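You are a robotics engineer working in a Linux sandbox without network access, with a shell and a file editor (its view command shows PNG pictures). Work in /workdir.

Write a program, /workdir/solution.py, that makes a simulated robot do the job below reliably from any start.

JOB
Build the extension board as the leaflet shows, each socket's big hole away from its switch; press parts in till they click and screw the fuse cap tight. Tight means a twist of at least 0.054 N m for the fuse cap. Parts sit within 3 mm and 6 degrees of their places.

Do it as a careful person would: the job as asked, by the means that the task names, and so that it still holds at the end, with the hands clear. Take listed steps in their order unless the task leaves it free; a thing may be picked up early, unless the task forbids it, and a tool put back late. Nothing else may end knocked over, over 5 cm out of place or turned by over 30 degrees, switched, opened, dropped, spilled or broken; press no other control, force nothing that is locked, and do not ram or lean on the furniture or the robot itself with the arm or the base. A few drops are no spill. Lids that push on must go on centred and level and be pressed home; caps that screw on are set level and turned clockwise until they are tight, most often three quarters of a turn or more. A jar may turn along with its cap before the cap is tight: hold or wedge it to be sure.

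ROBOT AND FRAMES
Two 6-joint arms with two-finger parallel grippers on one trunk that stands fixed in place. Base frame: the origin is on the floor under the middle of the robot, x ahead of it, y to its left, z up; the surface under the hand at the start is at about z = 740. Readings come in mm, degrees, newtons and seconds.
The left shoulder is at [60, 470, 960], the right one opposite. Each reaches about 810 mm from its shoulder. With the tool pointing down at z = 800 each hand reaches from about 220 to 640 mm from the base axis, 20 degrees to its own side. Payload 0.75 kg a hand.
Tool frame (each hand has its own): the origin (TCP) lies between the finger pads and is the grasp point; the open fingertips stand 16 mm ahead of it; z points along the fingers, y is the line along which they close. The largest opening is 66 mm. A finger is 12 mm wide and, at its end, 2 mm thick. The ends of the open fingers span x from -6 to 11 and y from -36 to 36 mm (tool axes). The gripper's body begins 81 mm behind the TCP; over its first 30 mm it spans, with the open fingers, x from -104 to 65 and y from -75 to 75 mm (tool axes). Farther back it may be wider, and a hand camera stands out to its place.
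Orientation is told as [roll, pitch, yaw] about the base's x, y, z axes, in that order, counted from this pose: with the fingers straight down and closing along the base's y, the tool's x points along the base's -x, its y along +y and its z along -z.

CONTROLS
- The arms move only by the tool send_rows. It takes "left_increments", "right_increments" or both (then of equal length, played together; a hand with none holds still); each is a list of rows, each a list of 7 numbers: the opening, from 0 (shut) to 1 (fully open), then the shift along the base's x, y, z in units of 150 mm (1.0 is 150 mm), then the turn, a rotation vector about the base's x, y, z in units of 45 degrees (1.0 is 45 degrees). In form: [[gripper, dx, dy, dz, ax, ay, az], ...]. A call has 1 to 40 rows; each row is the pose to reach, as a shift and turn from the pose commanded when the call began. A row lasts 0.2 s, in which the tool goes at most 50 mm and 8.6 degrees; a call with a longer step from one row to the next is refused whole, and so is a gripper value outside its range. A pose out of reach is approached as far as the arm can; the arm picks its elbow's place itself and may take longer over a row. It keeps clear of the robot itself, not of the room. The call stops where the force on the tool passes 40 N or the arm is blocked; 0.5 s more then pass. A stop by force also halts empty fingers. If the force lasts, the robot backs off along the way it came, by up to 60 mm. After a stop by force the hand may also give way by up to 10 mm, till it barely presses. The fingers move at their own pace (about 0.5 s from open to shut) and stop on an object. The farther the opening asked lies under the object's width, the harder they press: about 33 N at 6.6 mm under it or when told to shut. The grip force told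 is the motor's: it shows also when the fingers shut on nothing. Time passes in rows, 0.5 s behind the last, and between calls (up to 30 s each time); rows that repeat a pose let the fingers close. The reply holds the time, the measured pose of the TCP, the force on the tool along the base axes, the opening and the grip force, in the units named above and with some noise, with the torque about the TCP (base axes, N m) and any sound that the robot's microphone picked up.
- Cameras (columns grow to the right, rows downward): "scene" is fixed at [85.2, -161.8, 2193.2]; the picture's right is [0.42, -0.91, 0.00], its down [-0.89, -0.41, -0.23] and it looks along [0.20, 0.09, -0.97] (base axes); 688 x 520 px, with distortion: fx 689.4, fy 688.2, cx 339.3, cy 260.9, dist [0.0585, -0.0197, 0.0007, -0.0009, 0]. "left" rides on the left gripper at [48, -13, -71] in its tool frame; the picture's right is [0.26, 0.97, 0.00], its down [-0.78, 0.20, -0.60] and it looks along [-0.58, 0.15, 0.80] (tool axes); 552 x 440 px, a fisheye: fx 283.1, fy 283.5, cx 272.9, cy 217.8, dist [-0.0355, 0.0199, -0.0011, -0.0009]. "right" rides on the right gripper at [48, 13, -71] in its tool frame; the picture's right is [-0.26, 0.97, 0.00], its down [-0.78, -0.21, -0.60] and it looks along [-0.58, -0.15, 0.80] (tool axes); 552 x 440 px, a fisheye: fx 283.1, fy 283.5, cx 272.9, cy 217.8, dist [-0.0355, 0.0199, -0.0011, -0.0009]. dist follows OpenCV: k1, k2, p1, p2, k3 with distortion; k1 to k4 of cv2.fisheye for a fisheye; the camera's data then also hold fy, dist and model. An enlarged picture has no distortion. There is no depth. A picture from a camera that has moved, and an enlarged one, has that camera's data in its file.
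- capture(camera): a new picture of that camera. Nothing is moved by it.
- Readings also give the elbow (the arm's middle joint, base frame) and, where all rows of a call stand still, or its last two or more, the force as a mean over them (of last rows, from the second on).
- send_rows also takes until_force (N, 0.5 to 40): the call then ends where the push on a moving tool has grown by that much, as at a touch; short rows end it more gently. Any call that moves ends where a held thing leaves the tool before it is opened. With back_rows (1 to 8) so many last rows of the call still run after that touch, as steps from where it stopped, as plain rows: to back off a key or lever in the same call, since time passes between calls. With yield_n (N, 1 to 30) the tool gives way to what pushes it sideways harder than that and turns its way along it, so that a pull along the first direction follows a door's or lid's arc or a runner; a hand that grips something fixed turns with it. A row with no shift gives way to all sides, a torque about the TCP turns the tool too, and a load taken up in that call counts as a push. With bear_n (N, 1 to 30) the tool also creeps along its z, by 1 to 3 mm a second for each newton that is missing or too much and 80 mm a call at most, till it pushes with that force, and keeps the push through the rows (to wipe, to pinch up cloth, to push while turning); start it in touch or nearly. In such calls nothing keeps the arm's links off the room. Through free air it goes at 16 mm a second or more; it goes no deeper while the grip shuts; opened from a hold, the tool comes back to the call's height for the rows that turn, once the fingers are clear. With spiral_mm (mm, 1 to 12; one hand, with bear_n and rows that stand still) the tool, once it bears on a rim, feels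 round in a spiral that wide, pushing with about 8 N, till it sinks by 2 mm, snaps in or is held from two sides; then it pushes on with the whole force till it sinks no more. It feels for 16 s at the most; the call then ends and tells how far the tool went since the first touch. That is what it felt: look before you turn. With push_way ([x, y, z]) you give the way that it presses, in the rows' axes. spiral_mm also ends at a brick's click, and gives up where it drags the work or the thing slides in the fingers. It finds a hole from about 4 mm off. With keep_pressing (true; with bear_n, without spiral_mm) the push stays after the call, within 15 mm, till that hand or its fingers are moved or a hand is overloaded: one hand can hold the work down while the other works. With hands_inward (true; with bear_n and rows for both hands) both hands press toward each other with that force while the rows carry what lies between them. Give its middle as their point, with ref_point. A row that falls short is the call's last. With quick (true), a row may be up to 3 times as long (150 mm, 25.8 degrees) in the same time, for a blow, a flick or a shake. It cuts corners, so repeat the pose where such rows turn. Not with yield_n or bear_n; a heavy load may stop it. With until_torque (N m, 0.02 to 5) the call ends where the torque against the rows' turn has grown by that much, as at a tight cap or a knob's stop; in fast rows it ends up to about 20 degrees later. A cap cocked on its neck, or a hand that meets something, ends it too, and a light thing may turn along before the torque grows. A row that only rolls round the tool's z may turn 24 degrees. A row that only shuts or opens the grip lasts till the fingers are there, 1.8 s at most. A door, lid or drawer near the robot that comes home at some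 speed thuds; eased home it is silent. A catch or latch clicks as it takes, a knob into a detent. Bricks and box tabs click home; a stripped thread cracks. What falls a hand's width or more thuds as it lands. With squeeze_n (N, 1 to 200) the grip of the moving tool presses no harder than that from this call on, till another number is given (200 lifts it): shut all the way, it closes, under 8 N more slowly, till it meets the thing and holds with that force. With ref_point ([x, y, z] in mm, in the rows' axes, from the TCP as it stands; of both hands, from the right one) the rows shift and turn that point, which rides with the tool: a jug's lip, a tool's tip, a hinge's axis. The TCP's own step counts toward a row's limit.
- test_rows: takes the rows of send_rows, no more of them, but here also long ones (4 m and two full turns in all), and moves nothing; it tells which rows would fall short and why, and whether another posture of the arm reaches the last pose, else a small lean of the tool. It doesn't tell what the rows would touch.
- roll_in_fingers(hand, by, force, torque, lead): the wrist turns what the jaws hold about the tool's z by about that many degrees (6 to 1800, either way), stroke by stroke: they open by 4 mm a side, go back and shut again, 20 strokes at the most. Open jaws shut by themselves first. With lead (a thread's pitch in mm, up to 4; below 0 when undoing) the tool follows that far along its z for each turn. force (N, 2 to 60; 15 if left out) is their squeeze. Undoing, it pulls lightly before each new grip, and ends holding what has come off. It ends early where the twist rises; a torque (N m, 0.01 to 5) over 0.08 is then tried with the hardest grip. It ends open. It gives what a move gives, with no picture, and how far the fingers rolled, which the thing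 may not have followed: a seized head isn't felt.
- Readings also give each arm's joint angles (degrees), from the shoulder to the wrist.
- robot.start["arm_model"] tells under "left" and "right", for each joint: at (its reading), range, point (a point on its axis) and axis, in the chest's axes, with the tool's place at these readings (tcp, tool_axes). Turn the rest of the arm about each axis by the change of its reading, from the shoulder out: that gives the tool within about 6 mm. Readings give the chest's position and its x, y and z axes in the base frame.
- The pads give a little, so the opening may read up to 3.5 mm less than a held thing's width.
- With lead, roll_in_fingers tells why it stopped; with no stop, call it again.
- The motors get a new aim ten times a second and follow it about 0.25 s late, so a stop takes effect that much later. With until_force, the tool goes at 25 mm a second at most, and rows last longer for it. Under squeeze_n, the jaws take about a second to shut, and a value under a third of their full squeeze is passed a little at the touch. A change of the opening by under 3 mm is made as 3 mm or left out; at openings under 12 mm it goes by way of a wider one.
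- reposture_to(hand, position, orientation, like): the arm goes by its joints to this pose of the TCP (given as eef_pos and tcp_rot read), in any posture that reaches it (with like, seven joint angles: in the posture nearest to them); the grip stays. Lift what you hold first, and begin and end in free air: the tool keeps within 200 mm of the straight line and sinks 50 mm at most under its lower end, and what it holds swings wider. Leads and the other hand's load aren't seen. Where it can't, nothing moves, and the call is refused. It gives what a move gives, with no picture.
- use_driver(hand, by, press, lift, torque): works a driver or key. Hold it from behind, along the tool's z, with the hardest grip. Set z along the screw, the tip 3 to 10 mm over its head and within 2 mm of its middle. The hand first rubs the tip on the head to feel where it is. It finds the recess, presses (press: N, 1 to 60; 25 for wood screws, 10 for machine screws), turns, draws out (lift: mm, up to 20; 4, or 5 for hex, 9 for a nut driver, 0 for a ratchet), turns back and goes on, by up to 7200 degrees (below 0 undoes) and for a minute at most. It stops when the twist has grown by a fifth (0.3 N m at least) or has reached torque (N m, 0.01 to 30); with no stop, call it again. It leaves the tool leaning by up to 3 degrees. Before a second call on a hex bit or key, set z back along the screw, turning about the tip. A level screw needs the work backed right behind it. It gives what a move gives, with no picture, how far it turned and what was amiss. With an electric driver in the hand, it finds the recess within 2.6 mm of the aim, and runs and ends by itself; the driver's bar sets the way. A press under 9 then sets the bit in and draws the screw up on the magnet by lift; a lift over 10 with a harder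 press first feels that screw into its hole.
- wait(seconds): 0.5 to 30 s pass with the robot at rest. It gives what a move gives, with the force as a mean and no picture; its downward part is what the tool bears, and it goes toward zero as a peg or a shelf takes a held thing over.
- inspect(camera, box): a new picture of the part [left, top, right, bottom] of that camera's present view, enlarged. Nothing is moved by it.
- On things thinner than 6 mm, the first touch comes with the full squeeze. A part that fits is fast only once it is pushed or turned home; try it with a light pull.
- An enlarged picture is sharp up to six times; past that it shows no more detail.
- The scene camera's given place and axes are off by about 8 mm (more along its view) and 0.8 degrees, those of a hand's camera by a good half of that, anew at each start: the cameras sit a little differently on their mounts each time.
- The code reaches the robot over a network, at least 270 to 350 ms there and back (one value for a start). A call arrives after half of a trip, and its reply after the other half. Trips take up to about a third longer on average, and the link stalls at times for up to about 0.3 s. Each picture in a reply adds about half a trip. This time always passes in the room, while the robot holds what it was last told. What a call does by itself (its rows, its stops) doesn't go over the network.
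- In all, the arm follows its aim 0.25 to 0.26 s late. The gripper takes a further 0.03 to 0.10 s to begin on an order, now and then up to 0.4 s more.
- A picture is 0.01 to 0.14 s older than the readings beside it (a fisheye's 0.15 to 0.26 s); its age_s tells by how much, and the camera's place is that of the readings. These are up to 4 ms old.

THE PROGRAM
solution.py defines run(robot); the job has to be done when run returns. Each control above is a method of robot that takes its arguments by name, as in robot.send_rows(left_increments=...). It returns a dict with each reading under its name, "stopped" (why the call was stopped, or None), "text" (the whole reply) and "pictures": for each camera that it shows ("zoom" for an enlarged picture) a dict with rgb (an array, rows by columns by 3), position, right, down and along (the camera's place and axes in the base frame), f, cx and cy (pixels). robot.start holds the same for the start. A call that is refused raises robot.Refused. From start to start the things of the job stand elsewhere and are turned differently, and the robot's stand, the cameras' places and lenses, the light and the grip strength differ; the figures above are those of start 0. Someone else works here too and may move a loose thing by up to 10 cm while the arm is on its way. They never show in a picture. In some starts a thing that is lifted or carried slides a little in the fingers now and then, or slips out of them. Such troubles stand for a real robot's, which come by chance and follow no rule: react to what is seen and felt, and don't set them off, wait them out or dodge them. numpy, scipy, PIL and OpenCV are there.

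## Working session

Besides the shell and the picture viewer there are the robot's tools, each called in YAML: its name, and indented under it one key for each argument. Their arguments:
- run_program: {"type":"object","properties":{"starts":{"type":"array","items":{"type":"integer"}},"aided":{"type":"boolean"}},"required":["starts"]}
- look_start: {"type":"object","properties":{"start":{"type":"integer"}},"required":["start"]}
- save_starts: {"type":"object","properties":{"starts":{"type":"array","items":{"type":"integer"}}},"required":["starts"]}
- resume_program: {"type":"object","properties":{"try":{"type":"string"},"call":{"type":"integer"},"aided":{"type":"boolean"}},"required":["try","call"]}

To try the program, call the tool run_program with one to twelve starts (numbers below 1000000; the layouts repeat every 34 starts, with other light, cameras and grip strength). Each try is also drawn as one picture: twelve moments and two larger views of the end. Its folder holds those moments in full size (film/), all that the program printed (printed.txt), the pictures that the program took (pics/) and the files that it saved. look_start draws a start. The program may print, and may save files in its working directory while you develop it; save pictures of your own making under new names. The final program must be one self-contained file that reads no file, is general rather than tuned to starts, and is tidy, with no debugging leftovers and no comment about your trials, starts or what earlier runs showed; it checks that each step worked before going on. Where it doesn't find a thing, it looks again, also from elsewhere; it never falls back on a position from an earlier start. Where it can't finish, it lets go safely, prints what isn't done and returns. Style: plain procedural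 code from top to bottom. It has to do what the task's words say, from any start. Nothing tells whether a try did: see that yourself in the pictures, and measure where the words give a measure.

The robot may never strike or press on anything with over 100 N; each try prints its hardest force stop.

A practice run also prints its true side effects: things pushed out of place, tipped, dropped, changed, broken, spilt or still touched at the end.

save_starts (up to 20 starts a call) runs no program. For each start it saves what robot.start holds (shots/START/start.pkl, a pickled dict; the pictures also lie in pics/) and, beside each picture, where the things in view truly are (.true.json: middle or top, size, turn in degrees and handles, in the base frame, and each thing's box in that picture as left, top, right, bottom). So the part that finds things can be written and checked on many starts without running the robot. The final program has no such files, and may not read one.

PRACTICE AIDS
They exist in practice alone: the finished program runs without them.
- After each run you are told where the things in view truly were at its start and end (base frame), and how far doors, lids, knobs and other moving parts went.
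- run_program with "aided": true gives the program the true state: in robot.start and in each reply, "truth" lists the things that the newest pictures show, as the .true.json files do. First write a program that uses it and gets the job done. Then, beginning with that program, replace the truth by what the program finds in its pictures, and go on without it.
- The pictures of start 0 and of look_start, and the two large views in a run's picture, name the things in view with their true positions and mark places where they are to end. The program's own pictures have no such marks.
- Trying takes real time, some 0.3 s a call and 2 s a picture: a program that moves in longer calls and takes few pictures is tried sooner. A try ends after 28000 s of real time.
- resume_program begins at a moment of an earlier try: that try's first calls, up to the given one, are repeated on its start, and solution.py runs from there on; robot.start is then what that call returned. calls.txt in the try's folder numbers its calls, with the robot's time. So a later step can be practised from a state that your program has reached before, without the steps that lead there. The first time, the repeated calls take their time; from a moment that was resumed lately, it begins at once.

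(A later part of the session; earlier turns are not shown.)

```bash
cd /workdir && ls -la . src dev runs | head -120 && cat src/00_base.py src/10_shapes.py src/15_parts.py
```

```text
.:
total 72
drwxr-xr-x  9 agent agent  4096 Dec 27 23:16 .
drwxr-xr-x 22 root  root   4096 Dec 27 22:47 ..
drwxr-xr-x  2 agent agent  4096 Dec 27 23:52 dev
-rw-r--r--  1 agent agent   666 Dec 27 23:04 mont.py
drwxr-xr-x  2 agent agent  4096 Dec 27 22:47 pics
drwxr-xr-x 28 agent agent  4096 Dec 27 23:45 runs
drwxr-xr-x 36 agent agent  4096 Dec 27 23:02 shots
-rw-r--r--  1 agent agent 31450 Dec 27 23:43 solution.py
drwxr-xr-x  2 agent agent  4096 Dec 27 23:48 src
drwxr-xr-x  3 agent agent  4096 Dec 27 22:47 start0
drwxr-xr-x  2 agent agent  4096 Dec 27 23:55 v

dev:
total 1624
drwxr-xr-x 2 agent agent    4096 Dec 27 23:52 .
drwxr-xr-x 9 agent agent    4096 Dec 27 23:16 ..
-rw-r--r-- 1 agent agent 1527310 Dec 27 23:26 a1.pkl
-rw-r--r-- 1 agent agent     833 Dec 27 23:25 a1.py
-rw-r--r-- 1 agent agent    2246 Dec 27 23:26 a2.py
-rw-r--r-- 1 agent agent    2208 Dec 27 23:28 a3.py
-rw-r--r-- 1 agent agent     750 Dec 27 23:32 a4.py
-rw-r--r-- 1 agent agent    1102 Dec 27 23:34 a5.py
-rw-r--r-- 1 agent agent     453 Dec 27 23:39 a6.py
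-rw-r--r-- 1 agent agent     579 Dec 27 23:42 a7.py
-rw-r--r-- 1 agent agent     959 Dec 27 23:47 a8.py
-rw-r--r-- 1 agent agent     454 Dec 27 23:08 an1.py
-rw-r--r-- 1 agent agent    2823 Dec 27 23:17 bundle.py
-rw-r--r-- 1 agent agent     759 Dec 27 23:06 e1.py
-rw-r--r-- 1 agent agent    1669 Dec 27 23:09 e2.py
-rw-r--r-- 1 agent agent    1947 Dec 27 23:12 e3.py
-rw-r--r-- 1 agent agent    1382 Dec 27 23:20 e4.py
-rw-r--r-- 1 agent agent    1724 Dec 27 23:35 e5.py
-rw-r--r-- 1 agent agent    1469 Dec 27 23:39 e6.py
-rw-r--r-- 1 agent agent    1384 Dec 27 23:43 e7.py
-rw-r--r-- 1 agent agent    2032 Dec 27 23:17 g1.py
-rw-r--r-- 1 agent agent    4288 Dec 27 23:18 g2.py
-rw-r--r-- 1 agent agent    2942 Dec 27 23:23 g3.py
-rw-r--r-- 1 agent agent    2272 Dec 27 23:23 handeye.pkl
-rw-r--r-- 1 agent agent    4739 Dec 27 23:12 kin0.py
-rw-r--r-- 1 agent agent     650 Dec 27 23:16 t1.py
-rw-r--r-- 1 agent agent     203 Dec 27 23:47 t2.py
-rw-r--r-- 1 agent agent    1201 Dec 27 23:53 t3.py
-rw-r--r-- 1 agent agent     649 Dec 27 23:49 t4.py
-rw-r--r-- 1 agent agent     802 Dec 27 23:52 t5.py
-rw-r--r-- 1 agent agent    1266 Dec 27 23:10 util.py
-rw-r--r-- 1 agent agent    2497 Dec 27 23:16 vutil.py

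runs:
total 112
drwxr-xr-x 28 agent agent 4096 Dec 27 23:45 .
drwxr-xr-x  9 agent agent 4096 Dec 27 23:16 ..
drwxr-xr-x  4 agent agent 4096 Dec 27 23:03 003_start0
drwxr-xr-x  4 agent agent 4096 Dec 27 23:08 004_start0
drwxr-xr-x  4 agent agent 4096 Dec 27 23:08 004_start1
drwxr-xr-x  4 agent agent 4096 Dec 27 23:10 005_start0
drwxr-xr-x  4 agent agent 4096 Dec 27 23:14 006_start0
drwxr-xr-x  4 agent agent 4096 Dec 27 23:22 007_start0
drwxr-xr-x  4 agent agent 4096 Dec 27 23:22 007_start13
drwxr-xr-x  4 agent agent 4096 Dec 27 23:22 007_start2
drwxr-xr-x  4 agent agent 4096 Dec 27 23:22 007_start27
drwxr-xr-x  4 agent agent 4096 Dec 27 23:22 007_start30
drwxr-xr-x  4 agent agent 4096 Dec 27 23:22 007_start6
drwxr-xr-x  4 agent agent 4096 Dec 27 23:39 008_start0
drwxr-xr-x  4 agent agent 4096 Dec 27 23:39 008_start1
drwxr-xr-x  4 agent agent 4096 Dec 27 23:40 009_start0
drwxr-xr-x  4 agent agent 4096 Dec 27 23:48 010_start0
drwxr-xr-x  4 agent agent 4096 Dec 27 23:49 010_start17
drwxr-xr-x  4 agent agent 4096 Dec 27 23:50 011_start1
drwxr-xr-x  4 agent agent 4096 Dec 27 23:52 011_start11
drwxr-xr-x  4 agent agent 4096 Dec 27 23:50 011_start14
drwxr-xr-x  4 agent agent 4096 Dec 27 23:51 011_start24
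drwxr-xr-x  4 agent agent 4096 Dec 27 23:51 011_start25
drwxr-xr-x  4 agent agent 4096 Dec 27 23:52 011_start31
drwxr-xr-x  4 agent agent 4096 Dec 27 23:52 011_start32
drwxr-xr-x  4 agent agent 4096 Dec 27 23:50 011_start4
drwxr-xr-x  4 agent agent 4096 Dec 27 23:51 011_start8
drwxr-xr-x  4 agent agent 4096 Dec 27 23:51 011_start9

src:
total 60
drwxr-xr-x 2 agent agent  4096 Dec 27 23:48 .
drwxr-xr-x 9 agent agent  4096 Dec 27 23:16 ..
-rw-r--r-- 1 agent agent  2364 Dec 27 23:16 00_base.py
-rw-r--r-- 1 agent agent  3164 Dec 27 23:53 10_shapes.py
-rw-r--r-- 1 agent agent  3714 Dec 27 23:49 15_parts.py
-rw-r--r-- 1 agent agent 12455 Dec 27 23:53 20_vision.py
-rw-r--r-- 1 agent agent  5087 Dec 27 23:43 30_arms.py
-rw-r--r-- 1 agent agent  3329 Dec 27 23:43 40_looking.py
-rw-r--r-- 1 agent agent  9620 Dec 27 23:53 45_finding.py
"""Builds the extension board with two arms.

Every part is found by fitting a small solid model to enlarged pictures. The scene camera
gives the map of the table; the hand cameras guide each grasp and each insertion.
Lengths are in mm, angles in degrees, and poses are 4 x 4 matrices in the base frame.
"""
import cv2
import numpy as np
from scipy.spatial.transform import Rotation

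cv2.setNumThreads(1)

DEG = np.pi / 180
TABLE = 740.0
HANDS = ("left", "right")
UP = np.array([0.0, 0.0, 1.0])


# ---------------------------------------------------------------- poses

def rot(vector):
    """Rotation matrix of a rotation vector in degrees."""
    return cv2.Rodrigues(np.asarray(vector, float) * DEG)[0]


def rotvec(R):
    return Rotation.from_matrix(R).as_rotvec() / DEG


def rx(angle):
    return rot((angle, 0, 0))


def ry(angle):
    return rot((0, angle, 0))


def rz(angle):
    return rot((0, 0, angle))


def pose(R=np.eye(3), p=(0, 0, 0)):
    T = np.eye(4)
    T[:3, :3], T[:3, 3] = R, p
    return T


def at(x, y, z, yaw=0.0):
    return pose(rz(yaw), (x, y, z))


def inv(T):
    return pose(T[:3, :3].T, -T[:3, :3].T @ T[:3, 3])


def apply(T, points):
    return np.asarray(points, float) @ T[:3, :3].T + T[:3, 3]


def shifted(T, shift):
    return pose(T[:3, :3], T[:3, 3] + shift)


def raised(T, height):
    return shifted(T, UP * height)


def nudged(T, twist):
    """T shifted by twist[:3] and turned about its own origin by twist[3:], in base axes."""
    return pose(rot(twist[3:]) @ T[:3, :3], T[:3, 3] + twist[:3])


def twist_to(A, B):
    """The twist that nudges A onto B."""
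    return np.r_[B[:3, 3] - A[:3, 3], rotvec(B[:3, :3] @ A[:3, :3].T)]


def norm(vector):
    return float(np.linalg.norm(vector))


def angle_between(a, b):
    return np.arctan2(norm(np.cross(a, b)), np.dot(a, b)) / DEG


def wrap(angle):
    return (angle + 180) % 360 - 180


def heading(vector):
    return np.arctan2(vector[1], vector[0]) / DEG


def lever(offset):
    """Carries a twist about one point over to a point that lies at this offset from it."""
    L = np.eye(6)
    L[:3, 3:] = np.cross(np.eye(3), offset).T * DEG
    return L


def spread(shift, turn):
    """Covariance of a pose from the standard deviations of its shift and its turn."""
    return np.diag(np.r_[np.broadcast_to(shift, 3), np.broadcast_to(turn, 3)] ** 2.0)


# ---------------------------------------------------------------- solid models

NEAR = 12.0
COLOURS = {name: np.array(rgb, float) for name, rgb in {
    "table": (125, 125, 123), "white": (210, 205, 195), "ivory": (185, 181, 168), "floor": (150, 146, 134),
    "clip": (165, 160, 147), "grey": (130, 130, 131), "dark": (45, 46, 46), "black": (28, 28, 28),
    "steel": (170, 168, 165), "red": (175, 45, 36), "rocker": (155, 48, 42), "green": (52, 140, 65),
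    "blue": (58, 110, 180), "orange": (195, 108, 38), "brass": (120, 92, 28), "wood": (150, 112, 68)}.items()}
OPPONENT = np.array([[0.58, 1.0, 0.6], [0.58, -1.0, 0.6], [0.58, 0.0, -1.2]], np.float32)


def rectangle(length, width, x=0.0, y=0.0, radius=0.0):
    corners = []
    for k, (sx, sy) in enumerate(((1, 1), (-1, 1), (-1, -1), (1, -1))):
        for angle in np.linspace(0, 90, 4 if radius > 2 else 2) if radius else (0,):
            corners.append((x + sx * (length / 2 - radius) + radius * np.cos((90 * k + angle) * DEG),
                            y + sy * (width / 2 - radius) + radius * np.sin((90 * k + angle) * DEG)))
    return np.array(corners)


def circle(diameter, x=0.0, y=0.0):
    angles = np.arange(24) * 15 * DEG
    return np.c_[np.cos(angles), np.sin(angles)] * diameter * 0.503 + (x, y)


def level(outline, z):
    return np.c_[outline, np.full(len(outline), z)]


def patch(outline, z, colour):
    """A printed mark: one face that looks upward. A face is (rings, colour, starts a surface)."""
    return [([level(outline, z + 0.1)], colour, True)]


def walls(low, high, colour):
    """The faces between two rings; those that meet at a slight angle make one surface."""
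    faces = []
    for k in range(len(low)):
        j = (k + 1) % len(low)
        corner = angle_between(low[k] - low[k - 1], low[j] - low[k]) > 35
        faces.append(([np.array([low[k], low[j], high[j], high[k]])], colour, corner or k == 0))
    return faces


def prism(outline, bottom, top, colour, holes=()):
    rings = [outline] + [hole[::-1] for hole in holes]
    faces = [([level(ring, top) for ring in rings], colour, True),
             ([level(ring[::-1], bottom) for ring in rings], colour, True)]
    for ring in rings:
        faces += walls(level(ring, bottom), level(ring, top), colour)
    return faces


def placed(faces, T):
    return [([apply(T, ring) for ring in rings], colour, new) for rings, colour, new in faces]


def solid(faces):
    """Packs faces into the arrays that are drawn."""
    points, slices, normals, count = [], [], [], 0
    for rings, _, _ in faces:
        normal = np.cross(rings[0], np.roll(rings[0], -1, 0)).sum(0)
        normals.append(normal / norm(normal))
        slices.append([])
        for ring in rings:
            slices[-1].append(slice(count, count + len(ring)))
            points.append(ring)
            count += len(ring)
    return {"points": np.vstack(points), "rings": slices, "normals": np.array(normals),
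            "starts": np.array([rings[0].start for rings in slices]),
            "colours": np.array([COLOURS[colour] for _, colour, _ in faces]),
            "surfaces": np.cumsum([new for _, _, new in faces]) - 1}


# ---------------------------------------------------------------- the parts
# The board's frame has its origin under the middle of the shell, x along its length away from the
# surge guard and y toward the sockets. Each part's frame has its origin under its middle.

COLUMNS = (-56, -4, 48, 100)
RAIL_PLACES = {"live rail": (-27, "red"), "neutral rail": (0, "dark"), "earth rail": (27, "green")}


def shell_faces():
    faces = prism(rectangle(268, 112, radius=4.8), 0, 34, "ivory", [rectangle(260.3, 104.3)])
    faces += prism(rectangle(260.8, 104.8), 0.5, 6, "floor")
    for y, colour in RAIL_PLACES.values():
        faces += patch(rectangle(168, 12, 20, y), 6, colour)
        for end in (1, -1):
            faces += prism(rectangle(3, 18.5, 20 + end * 102, y), 6, 13, "clip")
            for side in (1, -1):
                faces += prism(rectangle(14, 2.8, 20 + end * 93.7, y + side * 8), 6, 13, "clip")
    faces += prism(rectangle(30.7, 46.5, -108), 6, 12, "clip", [rectangle(25, 41, -108)])
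    return faces + patch(rectangle(22, 36, -108), 6, "orange")


def rail_faces(colour):
    faces = prism(rectangle(200, 12), 0, 2.5, colour) + prism(rectangle(196, 8.3), 2.5, 15, colour)
    faces += patch(rectangle(188, 2), 15, "brass")
    for k in range(4):
        faces += prism(rectangle(9, 5.7, (k - 1.5) * 52), 15, 16, "brass")
    return faces


def plate_holes(socket, switch, charger, holder, lamp):
    holes = [rectangle(*charger, -106, 24), circle(holder, -113, -30), circle(lamp, -86, -30)]
    for x in COLUMNS:
        holes += [rectangle(*socket, x, 24), rectangle(*switch, x, -30)]
    return holes


def module_faces(body, head, colour, top=28):
    return prism(rectangle(*body), 0, 16, "dark") + prism(rectangle(*head, radius=1.2), 16, top, colour)


def block_faces():
    return prism(rectangle(153, 36, radius=1.5), 0, 16, "wood",
                 [circle(11.6, -54), circle(15.6, 0), circle(8.3, 54)])


def finger_faces(opening):
    """The two fingers in the tool's frame."""
    faces = []
    for side in (1, -1):
        rings = []
        for x0, x1, y0, y1, z in ((-2.2, 7.8, 0, 1.7, 16), (-13.4, 13.5, 3.1, 15.6, -14)):
            low, high = sorted((side * (opening / 2 + y0), side * (opening / 2 + y1)))
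            rings.append(np.array([(x1, high, z), (x0, high, z), (x0, low, z), (x1, low, z)]))
        faces += walls(rings[1], rings[0], "black") + [([rings[0]], "black", True)]
    return faces


FACES = {
    "shell": shell_faces(),
    **{name: rail_faces(colour) for name, (_, colour) in RAIL_PLACES.items()},
    "surge guard": prism(rectangle(24, 40), 0, 16, "orange"),
    "frame": prism(rectangle(268, 112, radius=4.5), 4, 11, "dark",
                   plate_holes((37, 41), (19, 26), (19, 41), 15, 11)),
    "charger": module_faces((18, 40), (22, 45), "grey"),
    "socket": module_faces((36, 40), (44, 45), "white") + patch(circle(8.3, 0, 11.8), 28, "black")
    + patch(circle(5.9, 9.5, -10.4), 28, "black") + patch(circle(5.9, -9.5, -10.4), 28, "black"),
    "switch": module_faces((18, 25), (22, 30), "white", 27.5) + prism(rectangle(15.4, 24.3), 27.5, 28.5, "rocker"),
    "holder": prism(circle(14), 0, 16, "dark") + prism(circle(20), 16, 28, "dark")
    + prism(circle(12), 28, 36, "brass") + patch(circle(7), 36, "black"),
    "lamp": prism(circle(10), 0, 16, "dark") + prism(circle(14), 16, 30, "green"),
    "cover": prism(rectangle(268, 112, radius=4.8), 0, 10, "blue",
                   plate_holes((45.4, 46.4), (23.4, 31.4), (23.4, 46.4), 21, 15)),
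    "fuse": prism(circle(6), 0, 32, "steel"),
    "cap": prism(circle(23.5), 0, 23.7, "dark"),
    "block": block_faces(),
}
MODELS = {name: solid(faces) for name, faces in FACES.items()}
```

```bash
cd /workdir && cat src/20_vision.py src/30_arms.py src/40_looking.py
```

```text
# ---------------------------------------------------------------- drawing and fitting models

def project(picture, points):
    """Pixels and depths of points in the base frame."""
    X = apply(inv(picture["pose"]), points)
    depth = np.maximum(X[..., 2], 1e-3)
    return picture["f"] * X[..., :2] / depth[..., None] + picture["centre"], X[..., 2]


def clip_near(ring):
    """The part of a polygon (camera frame) that lies in front of the camera."""
    ahead = ring[:, 2] > NEAR
    if ahead.all() or not ahead.any():
        return ring[ahead]
    kept = []
    for a, b in zip(ring, np.roll(ring, -1, 0)):
        if a[2] > NEAR:
            kept.append(a)
        if (a[2] > NEAR) != (b[2] > NEAR):
            kept.append(a + (b - a) * (NEAR - a[2]) / (b[2] - a[2]))
    return np.array(kept)


def draw(picture, things, window):
    """Draws (model, pose) pairs: the inverse depth and the face number of each pixel.

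    Also gives the colour, the thing and the surface of each face; face 0 is the background.
    """
    x0, y0, x1, y1 = window
    f, centre = picture["f"], picture["centre"] - (x0, y0)
    size = np.array([x1 - x0, y1 - y0])
    nearness = np.zeros(size[::-1], np.float32)
    faces = np.zeros(size[::-1], np.int32)
    ray_x, ray_y = ((np.arange(size[k], dtype=np.float32) - np.float32(centre[k])) / np.float32(f)
                    for k in (0, 1))
    colours, owners, surfaces = [COLOURS["table"][None]], [[-1]], [[-1]]
    first = 1
    for number, (model, T) in enumerate(things):
        M = inv(picture["pose"]) @ T
        X = apply(M, model["points"])
        normals = model["normals"] @ M[:3, :3].T
        starts = model["starts"]
        offsets = np.sum(normals * X[starts], 1)
        pixels = f * X[:, :2] / np.maximum(X[:, 2:], NEAR) + centre
        low, high = np.minimum.reduceat(pixels, starts), np.maximum.reduceat(pixels, starts)
        cut = np.minimum.reduceat(X[:, 2], starts) <= NEAR
        shown = (offsets < -0.02) & (np.maximum.reduceat(X[:, 2], starts) > NEAR)
        shown &= cut | ((high > 0).all(1) & (low < size).all(1))
        for k in np.flatnonzero(shown):
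            if cut[k]:
                rings = [clip_near(X[ring]) for ring in model["rings"][k]]
                rings = [f * ring[:, :2] / ring[:, 2:] + centre for ring in rings if len(ring)]
                low[k], high[k] = rings[0].min(0), rings[0].max(0)
            else:
                rings = [pixels[ring] for ring in model["rings"][k]]
            left, top = max(int(low[k, 0]), 0), max(int(low[k, 1]), 0)
            right, bottom = min(int(high[k, 0]) + 2, size[0]), min(int(high[k, 1]) + 2, size[1])
            if right <= left or bottom <= top:
                continue
            mask = np.zeros((bottom - top, right - left), np.uint8)
            cv2.fillPoly(mask, [np.rint((ring - (left, top)) * 16).astype(np.int32) for ring in rings],
                         1, shift=4)
            a, b, c = (normals[k] / offsets[k]).astype(np.float32)
            plane = (a * ray_x[left:right] + c) + (b * ray_y[top:bottom, None])
            np.minimum(plane, np.float32(1 / max(X[model["rings"][k][0], 2].min(), NEAR)), out=plane)
            front = mask.view(bool) & (plane > nearness[top:bottom, left:right])
            np.copyto(nearness[top:bottom, left:right], plane, where=front)
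            np.copyto(faces[top:bottom, left:right], first + k, where=front)
        light = 0.47 + 0.53 * np.maximum(model["normals"] @ T[2, :3], -0.3)
        colours.append(model["colours"] * light[:, None])
        owners.append(np.full(len(starts), number))
        surfaces.append(model["surfaces"] + first)
        first += len(starts)
    return nearness, faces, np.vstack(colours), np.concatenate(owners), np.concatenate(surfaces)


def model_edges(picture, model, T, others=(), margin=0, count=500):
    """Points on the edges of a model that the picture should show, given what hides them.

    Gives the points (model frame), the edges' normals in the picture and the colours on the
    side that each normal points away from and toward.
    """
    height, width = picture["rgb"].shape[:2]
    pixels, depth = project(picture, apply(T, model["points"]))
    low, high = np.array([-margin, -margin]), np.array([width + margin, height + margin])
    if depth.min() > NEAR:
        low, high = np.maximum(low, pixels.min(0) - 8), np.minimum(high, pixels.max(0) + 8)
    if (high - low < 12).any() or depth.max() < NEAR:
        return None
    window = (*low.astype(int), *high.astype(int))
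    nearness, faces, colours, owners, surfaces = draw(picture, [(model, T), *others], window)
    surface = surfaces[faces]
    border = np.zeros(surface.shape, bool)
    border[:, :-1] = surface[:, 1:] != surface[:, :-1]
    across = np.zeros(surface.shape, bool)
    across[:-1] = surface[1:] != surface[:-1]
    border |= across
    border[:5], border[-5:], border[:, :5], border[:, -5:] = False, False, False, False
    v, u = np.nonzero(border)
    v2, u2 = v + across[v, u], u + ~across[v, u]
    second = nearness[v2, u2] > nearness[v, u]
    v, v2, u, u2 = (np.where(second, b, a) for a, b in ((v, v2), (v2, v), (u, u2), (u2, u)))
    own = np.flatnonzero(owners[faces[v, u]] == 0)
    own = np.random.default_rng(0).permutation(own)[:3 * count]
    if len(own) < 10:
        return None
    v, u, v2, u2 = v[own], u[own], v2[own], u2[own]
    dy, dx = (grid.ravel() for grid in np.mgrid[-4:5, -4:5])
    weights = np.exp(-(dx ** 2 + dy ** 2) / 10.0)
    patch = surface[v[:, None] + dy.clip(-3, 3), u[:, None] + dx.clip(-3, 3)]
    inner, outer = patch == surface[v, u][:, None], patch == surface[v2, u2][:, None]
    normals = ((outer * 1.0 - inner) * weights) @ np.c_[dx, dy]
    length = np.linalg.norm(normals, axis=1)
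    normals /= length[:, None] + 1e-9
    sides = []
    for way in (-2, 2):
        sides.append(faces[np.rint(v + way * normals[:, 1]).astype(int),
                           np.rint(u + way * normals[:, 0]).astype(int)])
    inside, outside = colours[sides[0]], colours[sides[1]]
    contrast = np.linalg.norm(outside - inside, axis=1) / np.linalg.norm(outside + inside + 30, axis=1)
    keep = np.flatnonzero((length > 12) & (contrast > 0.07))[:count]
    if len(keep) < 10:
        return None
    rays = np.c_[(np.c_[u, v] + window[:2] - picture["centre"]) / picture["f"], np.ones(len(u))]
    points = apply(inv(T) @ picture["pose"], rays[keep] / nearness[v, u][keep, None])
    return {"points": points, "normals": normals[keep], "inside": inside[keep], "outside": outside[keep],
            "length": len(keep) * border.sum() / len(own)}


def sample(image, pixels):
    pixels = pixels.astype(np.float32)
    return cv2.remap(image, pixels[..., 0], pixels[..., 1], cv2.INTER_LINEAR,
                     borderMode=cv2.BORDER_REPLICATE)


def edge_strength(before, after, edges):
    """How much a step from one colour to another is like the expected one, from 0 to 1."""
    expected = (edges["outside"] - edges["inside"]) @ OPPONENT
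    expected /= np.linalg.norm(expected, axis=1, keepdims=True)
    step = (after - before) @ OPPONENT
    along = np.maximum(np.einsum("nkc,nc->nk", step, expected.astype(np.float32)), 0)
    size = np.linalg.norm(step, axis=2) + 1e-3
    relative = along * (along / size) ** 2 / ((before + after).mean(2) + 40)
    return relative / (relative + 0.06), along


def find_edges(picture, edges, pixels, reach):
    """The best matching edge along each normal: its offset in pixels and its strength."""
    steps = np.arange(-reach - 2, reach + 3)
    profile = sample(picture["smooth"], pixels[:, None] + edges["normals"][:, None] * steps[:, None])
    strength, slope = edge_strength(profile[:, :-2], profile[:, 2:], edges)
    peak = (slope[:, 1:-1] >= slope[:, :-2]) & (slope[:, 1:-1] > slope[:, 2:])
    merit = strength[:, 1:-1] * peak * np.exp(-0.7 * (steps[2:-2] / reach) ** 2)
    best = merit.argmax(1)
    rows = np.arange(len(best))
    a, b, c = (slope[rows, best + k] for k in range(3))
    offset = best - reach + 0.5 * (a - c) / np.minimum(a - 2 * b + c, -1e-6)
    height, width = picture["rgb"].shape[:2]
    seen = ((pixels > 3) & (pixels < (width - 4, height - 4))).all(1)
    found = seen & (merit[rows, best] > 0.1)
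    return np.where(found, offset, 99.0), np.where(found, strength[rows, best + 1], 0.0), seen


def pixel_motion(picture, T, points):
    """Pixels of model points, and how they move with a twist of the model."""
    arms = points @ T[:3, :3].T
    pixels, depth = project(picture, arms + T[:3, 3])
    axes = picture["pose"][:3, :3].T
    slopes = (pixels - picture["centre"]) / picture["f"]
    by_shift = (axes[:2] - slopes[:, :, None] * axes[2]) * (picture["f"] / depth)[:, None, None]
    return pixels, np.concatenate([by_shift, np.cross(arms[:, None], by_shift) * DEG], 2)


def refine(picture, model, T, prior, covariance, others=(), reaches=(12, 6, 3)):
    """Moves a model onto its edges in the picture; the prior holds what they leave open."""
    stiffness = np.linalg.inv(covariance)
    for reach in reaches:
        edges = model_edges(picture, model, T, others)
        if edges is None:
            return None
        for cutoff in np.geomspace(reach + 1, reach / 2 + 0.5, 5):
            pixels, motion = pixel_motion(picture, T, edges["points"])
            offset, strength, seen = find_edges(picture, edges, pixels, reach)
            J = np.einsum("nk,nkj->nj", edges["normals"], motion)
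            weight = strength * np.maximum(1 - (offset / cutoff) ** 2, 0) ** 2
            weight *= min(1, 150 / len(weight)) / (0.3 * reach) ** 2
            information = J.T @ (J * weight[:, None]) + stiffness
            T = nudged(T, np.linalg.solve(information, J.T @ (weight * offset)
                                          + stiffness @ twist_to(T, prior)))
    pixels = project(picture, apply(T, edges["points"]))[0]
    offset, strength, seen = find_edges(picture, edges, pixels, 3)
    matched = (np.abs(offset) < 1.6) * np.minimum(strength / 0.35, 1)
    return {"pose": T, "covariance": np.linalg.inv(information), "length": edges["length"],
            "score": matched.sum() / max(seen.sum(), 10), "edges": edges, "matched": matched}


def rough_poses(picture, model, prior, covariance, others=(), count=3):
    """Tries many poses out of the prior's spread and gives the few that match best."""
    edges = model_edges(picture, model, prior, others, margin=40, count=120)
    if edges is None:
        return []
    pixels, motion = pixel_motion(picture, prior, edges["points"])
    J = np.einsum("nk,nkj->nj", edges["normals"], motion)
    root = np.linalg.cholesky(covariance)
    _, sizes, axes = np.linalg.svd(J @ root / np.sqrt(len(J)), full_matrices=False)
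    basis = root @ axes.T
    rng = np.random.default_rng(0)
    blur = float(np.clip(np.prod(np.maximum(sizes[:3], 3)) ** (1 / 3) / 2.5, 2.5, 12))
    tries = rng.normal(size=(2000, 6)) * np.where(sizes > blur, 1.25, 0.5)
    height, width = picture["rgb"].shape[:2]
    for _ in range(3):
        moved = pixels[:, None] + np.einsum("nkj,hj->nhk", motion @ basis, tries)
        side = edges["normals"][:, None] * blur
        strength = edge_strength(sample(picture["smooth"], moved - side),
                                 sample(picture["smooth"], moved + side), edges)[0]
        seen = ((moved > 0) & (moved < (width, height))).all(2)
        merit = np.where(seen, strength, 0.2).mean(0) - 0.003 * (tries ** 2).sum(1)
        ranked = tries[np.argsort(-merit)]
        best = []
        while len(best) < 6 and len(ranked):
            best.append(ranked[0])
            ranked = ranked[np.linalg.norm((ranked - ranked[0]) * sizes, axis=1) > 1.5 * blur]
        jitter = rng.normal(size=(600, 6)) * np.minimum(0.7 * blur / (sizes + 1e-6), 0.7)
        jitter[:len(best)] = 0
        tries = np.resize(best, (600, 6)) + jitter
        blur = max(0.55 * blur, 2.0)
    return [nudged(prior, basis @ z) for z in best[:count]]


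def locate(picture, model, prior, covariance, others=(), good=0.8):
    """The pose of a model in a picture, near the prior; None if it is not in view."""
    fits = []
    for T in rough_poses(picture, model, prior, covariance, others):
        fit = refine(picture, model, T, prior, covariance, others)
        if fit:
            fits.append(fit)
            if fit["score"] > good:
                break
    return max(fits, key=lambda fit: fit["score"], default=None)


# ---------------------------------------------------------------- the arms
# Joint angles are those that the motors read. An arm's calibration turns them into true poses.

SHOULDERS = {"left": np.array([60.0, 470.0, 960.0]), "right": np.array([60.0, -470.0, 960.0])}
UPPER_ARM = np.array([59.55, 0.0, 300.0])
FOREARM, WRIST = 300.0, 199.8
DOWN = np.diag([-1.0, 1.0, -1.0])
LOWEST = np.array([-165.0, -95.0, 22.0, -130.0, 16.0, -166.0])
HIGHEST = np.array([165.0, 66.0, 165.0, 130.0, 119.0, 166.0])
FULL_OPENING = 66.0


def forward(hand, q):
    R = rz(q[0]) @ ry(q[1])
    p = SHOULDERS[hand] + R @ UPPER_ARM
    R = R @ ry(q[2])
    p = p + R[:, 2] * FOREARM
    R = R @ rz(q[3]) @ ry(q[4]) @ rz(q[5])
    return pose(R, p + R[:, 2] * WRIST)


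def backward(hand, T):
    """The joint angles for a pose, with the elbow up; None if it is too far."""
    wrist = T[:3, 3] - T[:3, 2] * WRIST - SHOULDERS[hand]
    upper, crank = np.hypot(UPPER_ARM[0], UPPER_ARM[2]), np.arctan2(UPPER_ARM[0], UPPER_ARM[2])
    cosine = (wrist @ wrist - upper ** 2 - FOREARM ** 2) / (2 * upper * FOREARM)
    if abs(cosine) > 1:
        return None
    bend = np.arccos(cosine)
    lean = (np.arctan2(np.hypot(wrist[0], wrist[1]), wrist[2]) - crank
            - np.arctan2(FOREARM * np.sin(bend), upper + FOREARM * cosine))
    q = [heading(wrist), lean / DEG, (bend + crank) / DEG]
    M = (rz(q[0]) @ ry(q[1] + q[2])).T @ T[:3, :3]
    return np.array(q + [heading(M[:, 2]), np.arccos(np.clip(M[2, 2], -1, 1)) / DEG,
                         heading((-M[2, 0], M[2, 1]))])


def mounting(hand, errors):
    """Where the arm's foot truly is, against where the readings take it to be."""
    R = rot((*errors[9:11], 0))
    return pose(R, SHOULDERS[hand] - R @ SHOULDERS[hand] + errors[6:9])


def true_pose(arm, q):
    return arm["mounting"] @ forward(arm["hand"], q + arm["errors"][:6])


def tool_pose(arm):
    return true_pose(arm, arm["joints"])


def joints_for(arm, T, slack=0.0):
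    """The joint angles that truly put the tool at T; None if they are not well within range."""
    q = backward(arm["hand"], inv(arm["mounting"]) @ T)
    if q is None:
        return None
    q -= arm["errors"][:6]
    q[5] = wrap(q[5])
    return q if (q > LOWEST - slack).all() and (q < HIGHEST + slack).all() else None


def given_pose(picture):
    axes = np.array([picture["right"], picture["down"], picture["along"]]).T
    return pose(Rotation.from_matrix(axes).as_matrix(), picture["position"])


def read_pose(reply, hand):
    roll, pitch, yaw = reply[hand + "_tcp_rot"]
    return pose(rz(yaw) @ ry(pitch) @ rx(roll) @ DOWN, reply[hand + "_eef_pos"])


def take_readings(world, reply):
    for hand, arm in world["arms"].items():
        q = backward(hand, read_pose(reply, hand))
        arm["joints"] = arm.get("joints") if q is None else q
        arm["opening"] = reply[hand + "_opening"]
        arm["force"] = np.array(reply[hand + "_wrist_force"])
    return reply


def new_arm(start, hand):
    lens = start["pictures"][hand]
    return {"hand": hand, "errors": np.zeros(17), "mounting": np.eye(4), "doubt": spread(12, 3),
            "lens": lens, "camera": inv(read_pose(start, hand)) @ given_pose(lens),
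            "aim": None, "grip": FULL_OPENING, "bias": np.zeros(6), "held": None}


def reposture(world, arm, q):
    """Goes to joint angles through free air. Afterwards the commanded pose is known again."""
    T = forward(arm["hand"], q)
    sign = -1 if arm["hand"] == "left" else 1
    reply = world["robot"].reposture_to(
        hand=arm["hand"], position=T[:3, 3].tolist(),
        orientation=Rotation.from_matrix(T[:3, :3] @ DOWN).as_euler("xyz", degrees=True).tolist(),
        like=[float(angle) for angle in (sign * q[0], q[1], 0, q[2], sign * q[3], q[4], sign * q[5])])
    arm["aim"] = q
    return take_readings(world, reply)


def play(world, arm, aims, **options):
    """Sends the motors through these aims, one to a row or more where the step is long."""
    hand = arm["hand"]
    path = [arm["aim"]]
    for q in aims:
        last, count = path[-1], 1
        while True:
            steps = [last + (q - last) * k / count for k in range(count + 1)]
            poses = [forward(hand, step) for step in steps]
            twists = [twist_to(A, B) for A, B in zip(poses, poses[1:])]
            longest = max(max(norm(twist[:3]) / 46, norm(twist[3:]) / 8.2) for twist in twists)
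            if longest <= 1:
                break
            count = max(count + 1, int(count * longest))
        path += steps[1:]
    for first in range(0, len(path) - 1, 40):
        chunk = path[first:first + 41]
        origin = forward(hand, chunk[0])
        rows = [[arm["grip"] / FULL_OPENING, *(twist_to(origin, forward(hand, q)) / np.repeat((150, 45), 3)).tolist()]
                for q in chunk[1:]]
        reply = take_readings(world, world["robot"].send_rows(**{hand + "_increments": rows}, **options))
        arm["aim"] = chunk[-1]
        if reply["stopped"] or "out of reach" in reply["text"]:
            arm["lost"] = True
            break
    return reply


# ---------------------------------------------------------------- pictures

def make_picture(rgb, f, centre, T):
    return {"rgb": rgb, "f": f, "centre": np.asarray(centre, float), "pose": T,
            "smooth": cv2.GaussianBlur(rgb.astype(np.float32), (0, 0), 1.0)}


def enlarge(world, camera, lens, points):
    """An enlarged picture that holds these points (camera frame), as far as the camera sees them."""
    points = points[points[:, 2] > NEAR]
    if not len(points):
        return None
    slopes = points[:, :2] / points[:, 2:]
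    radius = np.linalg.norm(slopes, axis=1, keepdims=True) + 1e-9
    if camera == "scene":
        slopes = slopes * (1 + lens["dist"][0] * np.minimum(radius, 1) ** 2)
    else:
        slopes = slopes * np.arctan(radius) / radius
    pixels = slopes * lens["f"] + (lens["cx"], lens["cy"])
    size = np.array(lens["rgb"].shape[1::-1])
    low, high = np.maximum(pixels.min(0), 0).astype(int), np.minimum(pixels.max(0), size).astype(int)
    if (high - low < 12).any():
        return None
    zoom = world["robot"].inspect(camera=camera, box=[*low.tolist(), *high.tolist()])["pictures"]["zoom"]
    return make_picture(zoom["rgb"], zoom["f"], (zoom["cx"] - 0.5, zoom["cy"] - 0.5), given_pose(zoom))


def scene_picture(world, points):
    lens = world["robot"].start["pictures"]["scene"]
    picture = enlarge(world, "scene", lens, apply(inv(world["levelling"] @ given_pose(lens)), points))
    if picture:
        picture["pose"] = world["levelling"] @ picture["pose"]
    return picture


def box_corners(low, high):
    return np.array([(x, y, z) for x in (low[0], high[0]) for y in (low[1], high[1]) for z in (low[2], high[2])])


def top_view(pictures, low, high, scale):
    """Joins pictures that were taken from one place into a view straight down on the table."""
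    eye = pictures[0]["pose"][:3, 3]
    size = np.ceil((np.array(high) - low) / scale).astype(int)
    total, weight = np.zeros((*size, 3), np.float32), np.zeros(size, np.float32)
    view = {"f": (eye[2] - TABLE) / scale, "centre": (np.array(high) - eye[:2])[::-1] / scale,
            "pose": pose(np.array([[0, -1, 0], [-1, 0, 0], [0, 0, -1.0]]), eye)}

    def lens_matrix(picture):
        (cx, cy), f = picture["centre"], picture["f"]
        return np.array([[f, 0, cx], [0, f, cy], [0, 0, 1]]) @ picture["pose"][:3, :3].T

    for picture in pictures:
        H = lens_matrix(view) @ np.linalg.inv(lens_matrix(picture))
        inner = np.pad(np.ones(np.array(picture["rgb"].shape[:2]) - 4, np.uint8), 2)
        share = cv2.warpPerspective(cv2.distanceTransform(inner, cv2.DIST_L1, 3) ** 2, H, size[::-1].tolist())
        total += cv2.warpPerspective(picture["rgb"], H, size[::-1].tolist()) * share[..., None]
        weight += share
    view = make_picture((total / (weight[..., None] + 1e-6)).astype(np.uint8), view["f"], view["centre"], view["pose"])
    view["covered"] = weight > 0.5
    return view


WORK_LOW, WORK_HIGH = (150, -580), (810, 800)


def scene_tiles(world):
    xs, ys = np.linspace(WORK_LOW[0], WORK_HIGH[0], 3), np.linspace(WORK_LOW[1], WORK_HIGH[1], 5)
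    tiles = [scene_picture(world, box_corners((x0 - 10, y0 - 10, TABLE), (x1 + 10, y1 + 10, TABLE)))
             for x0, x1 in zip(xs, xs[1:]) for y0, y1 in zip(ys, ys[1:])]
    return [tile for tile in tiles if tile]
```

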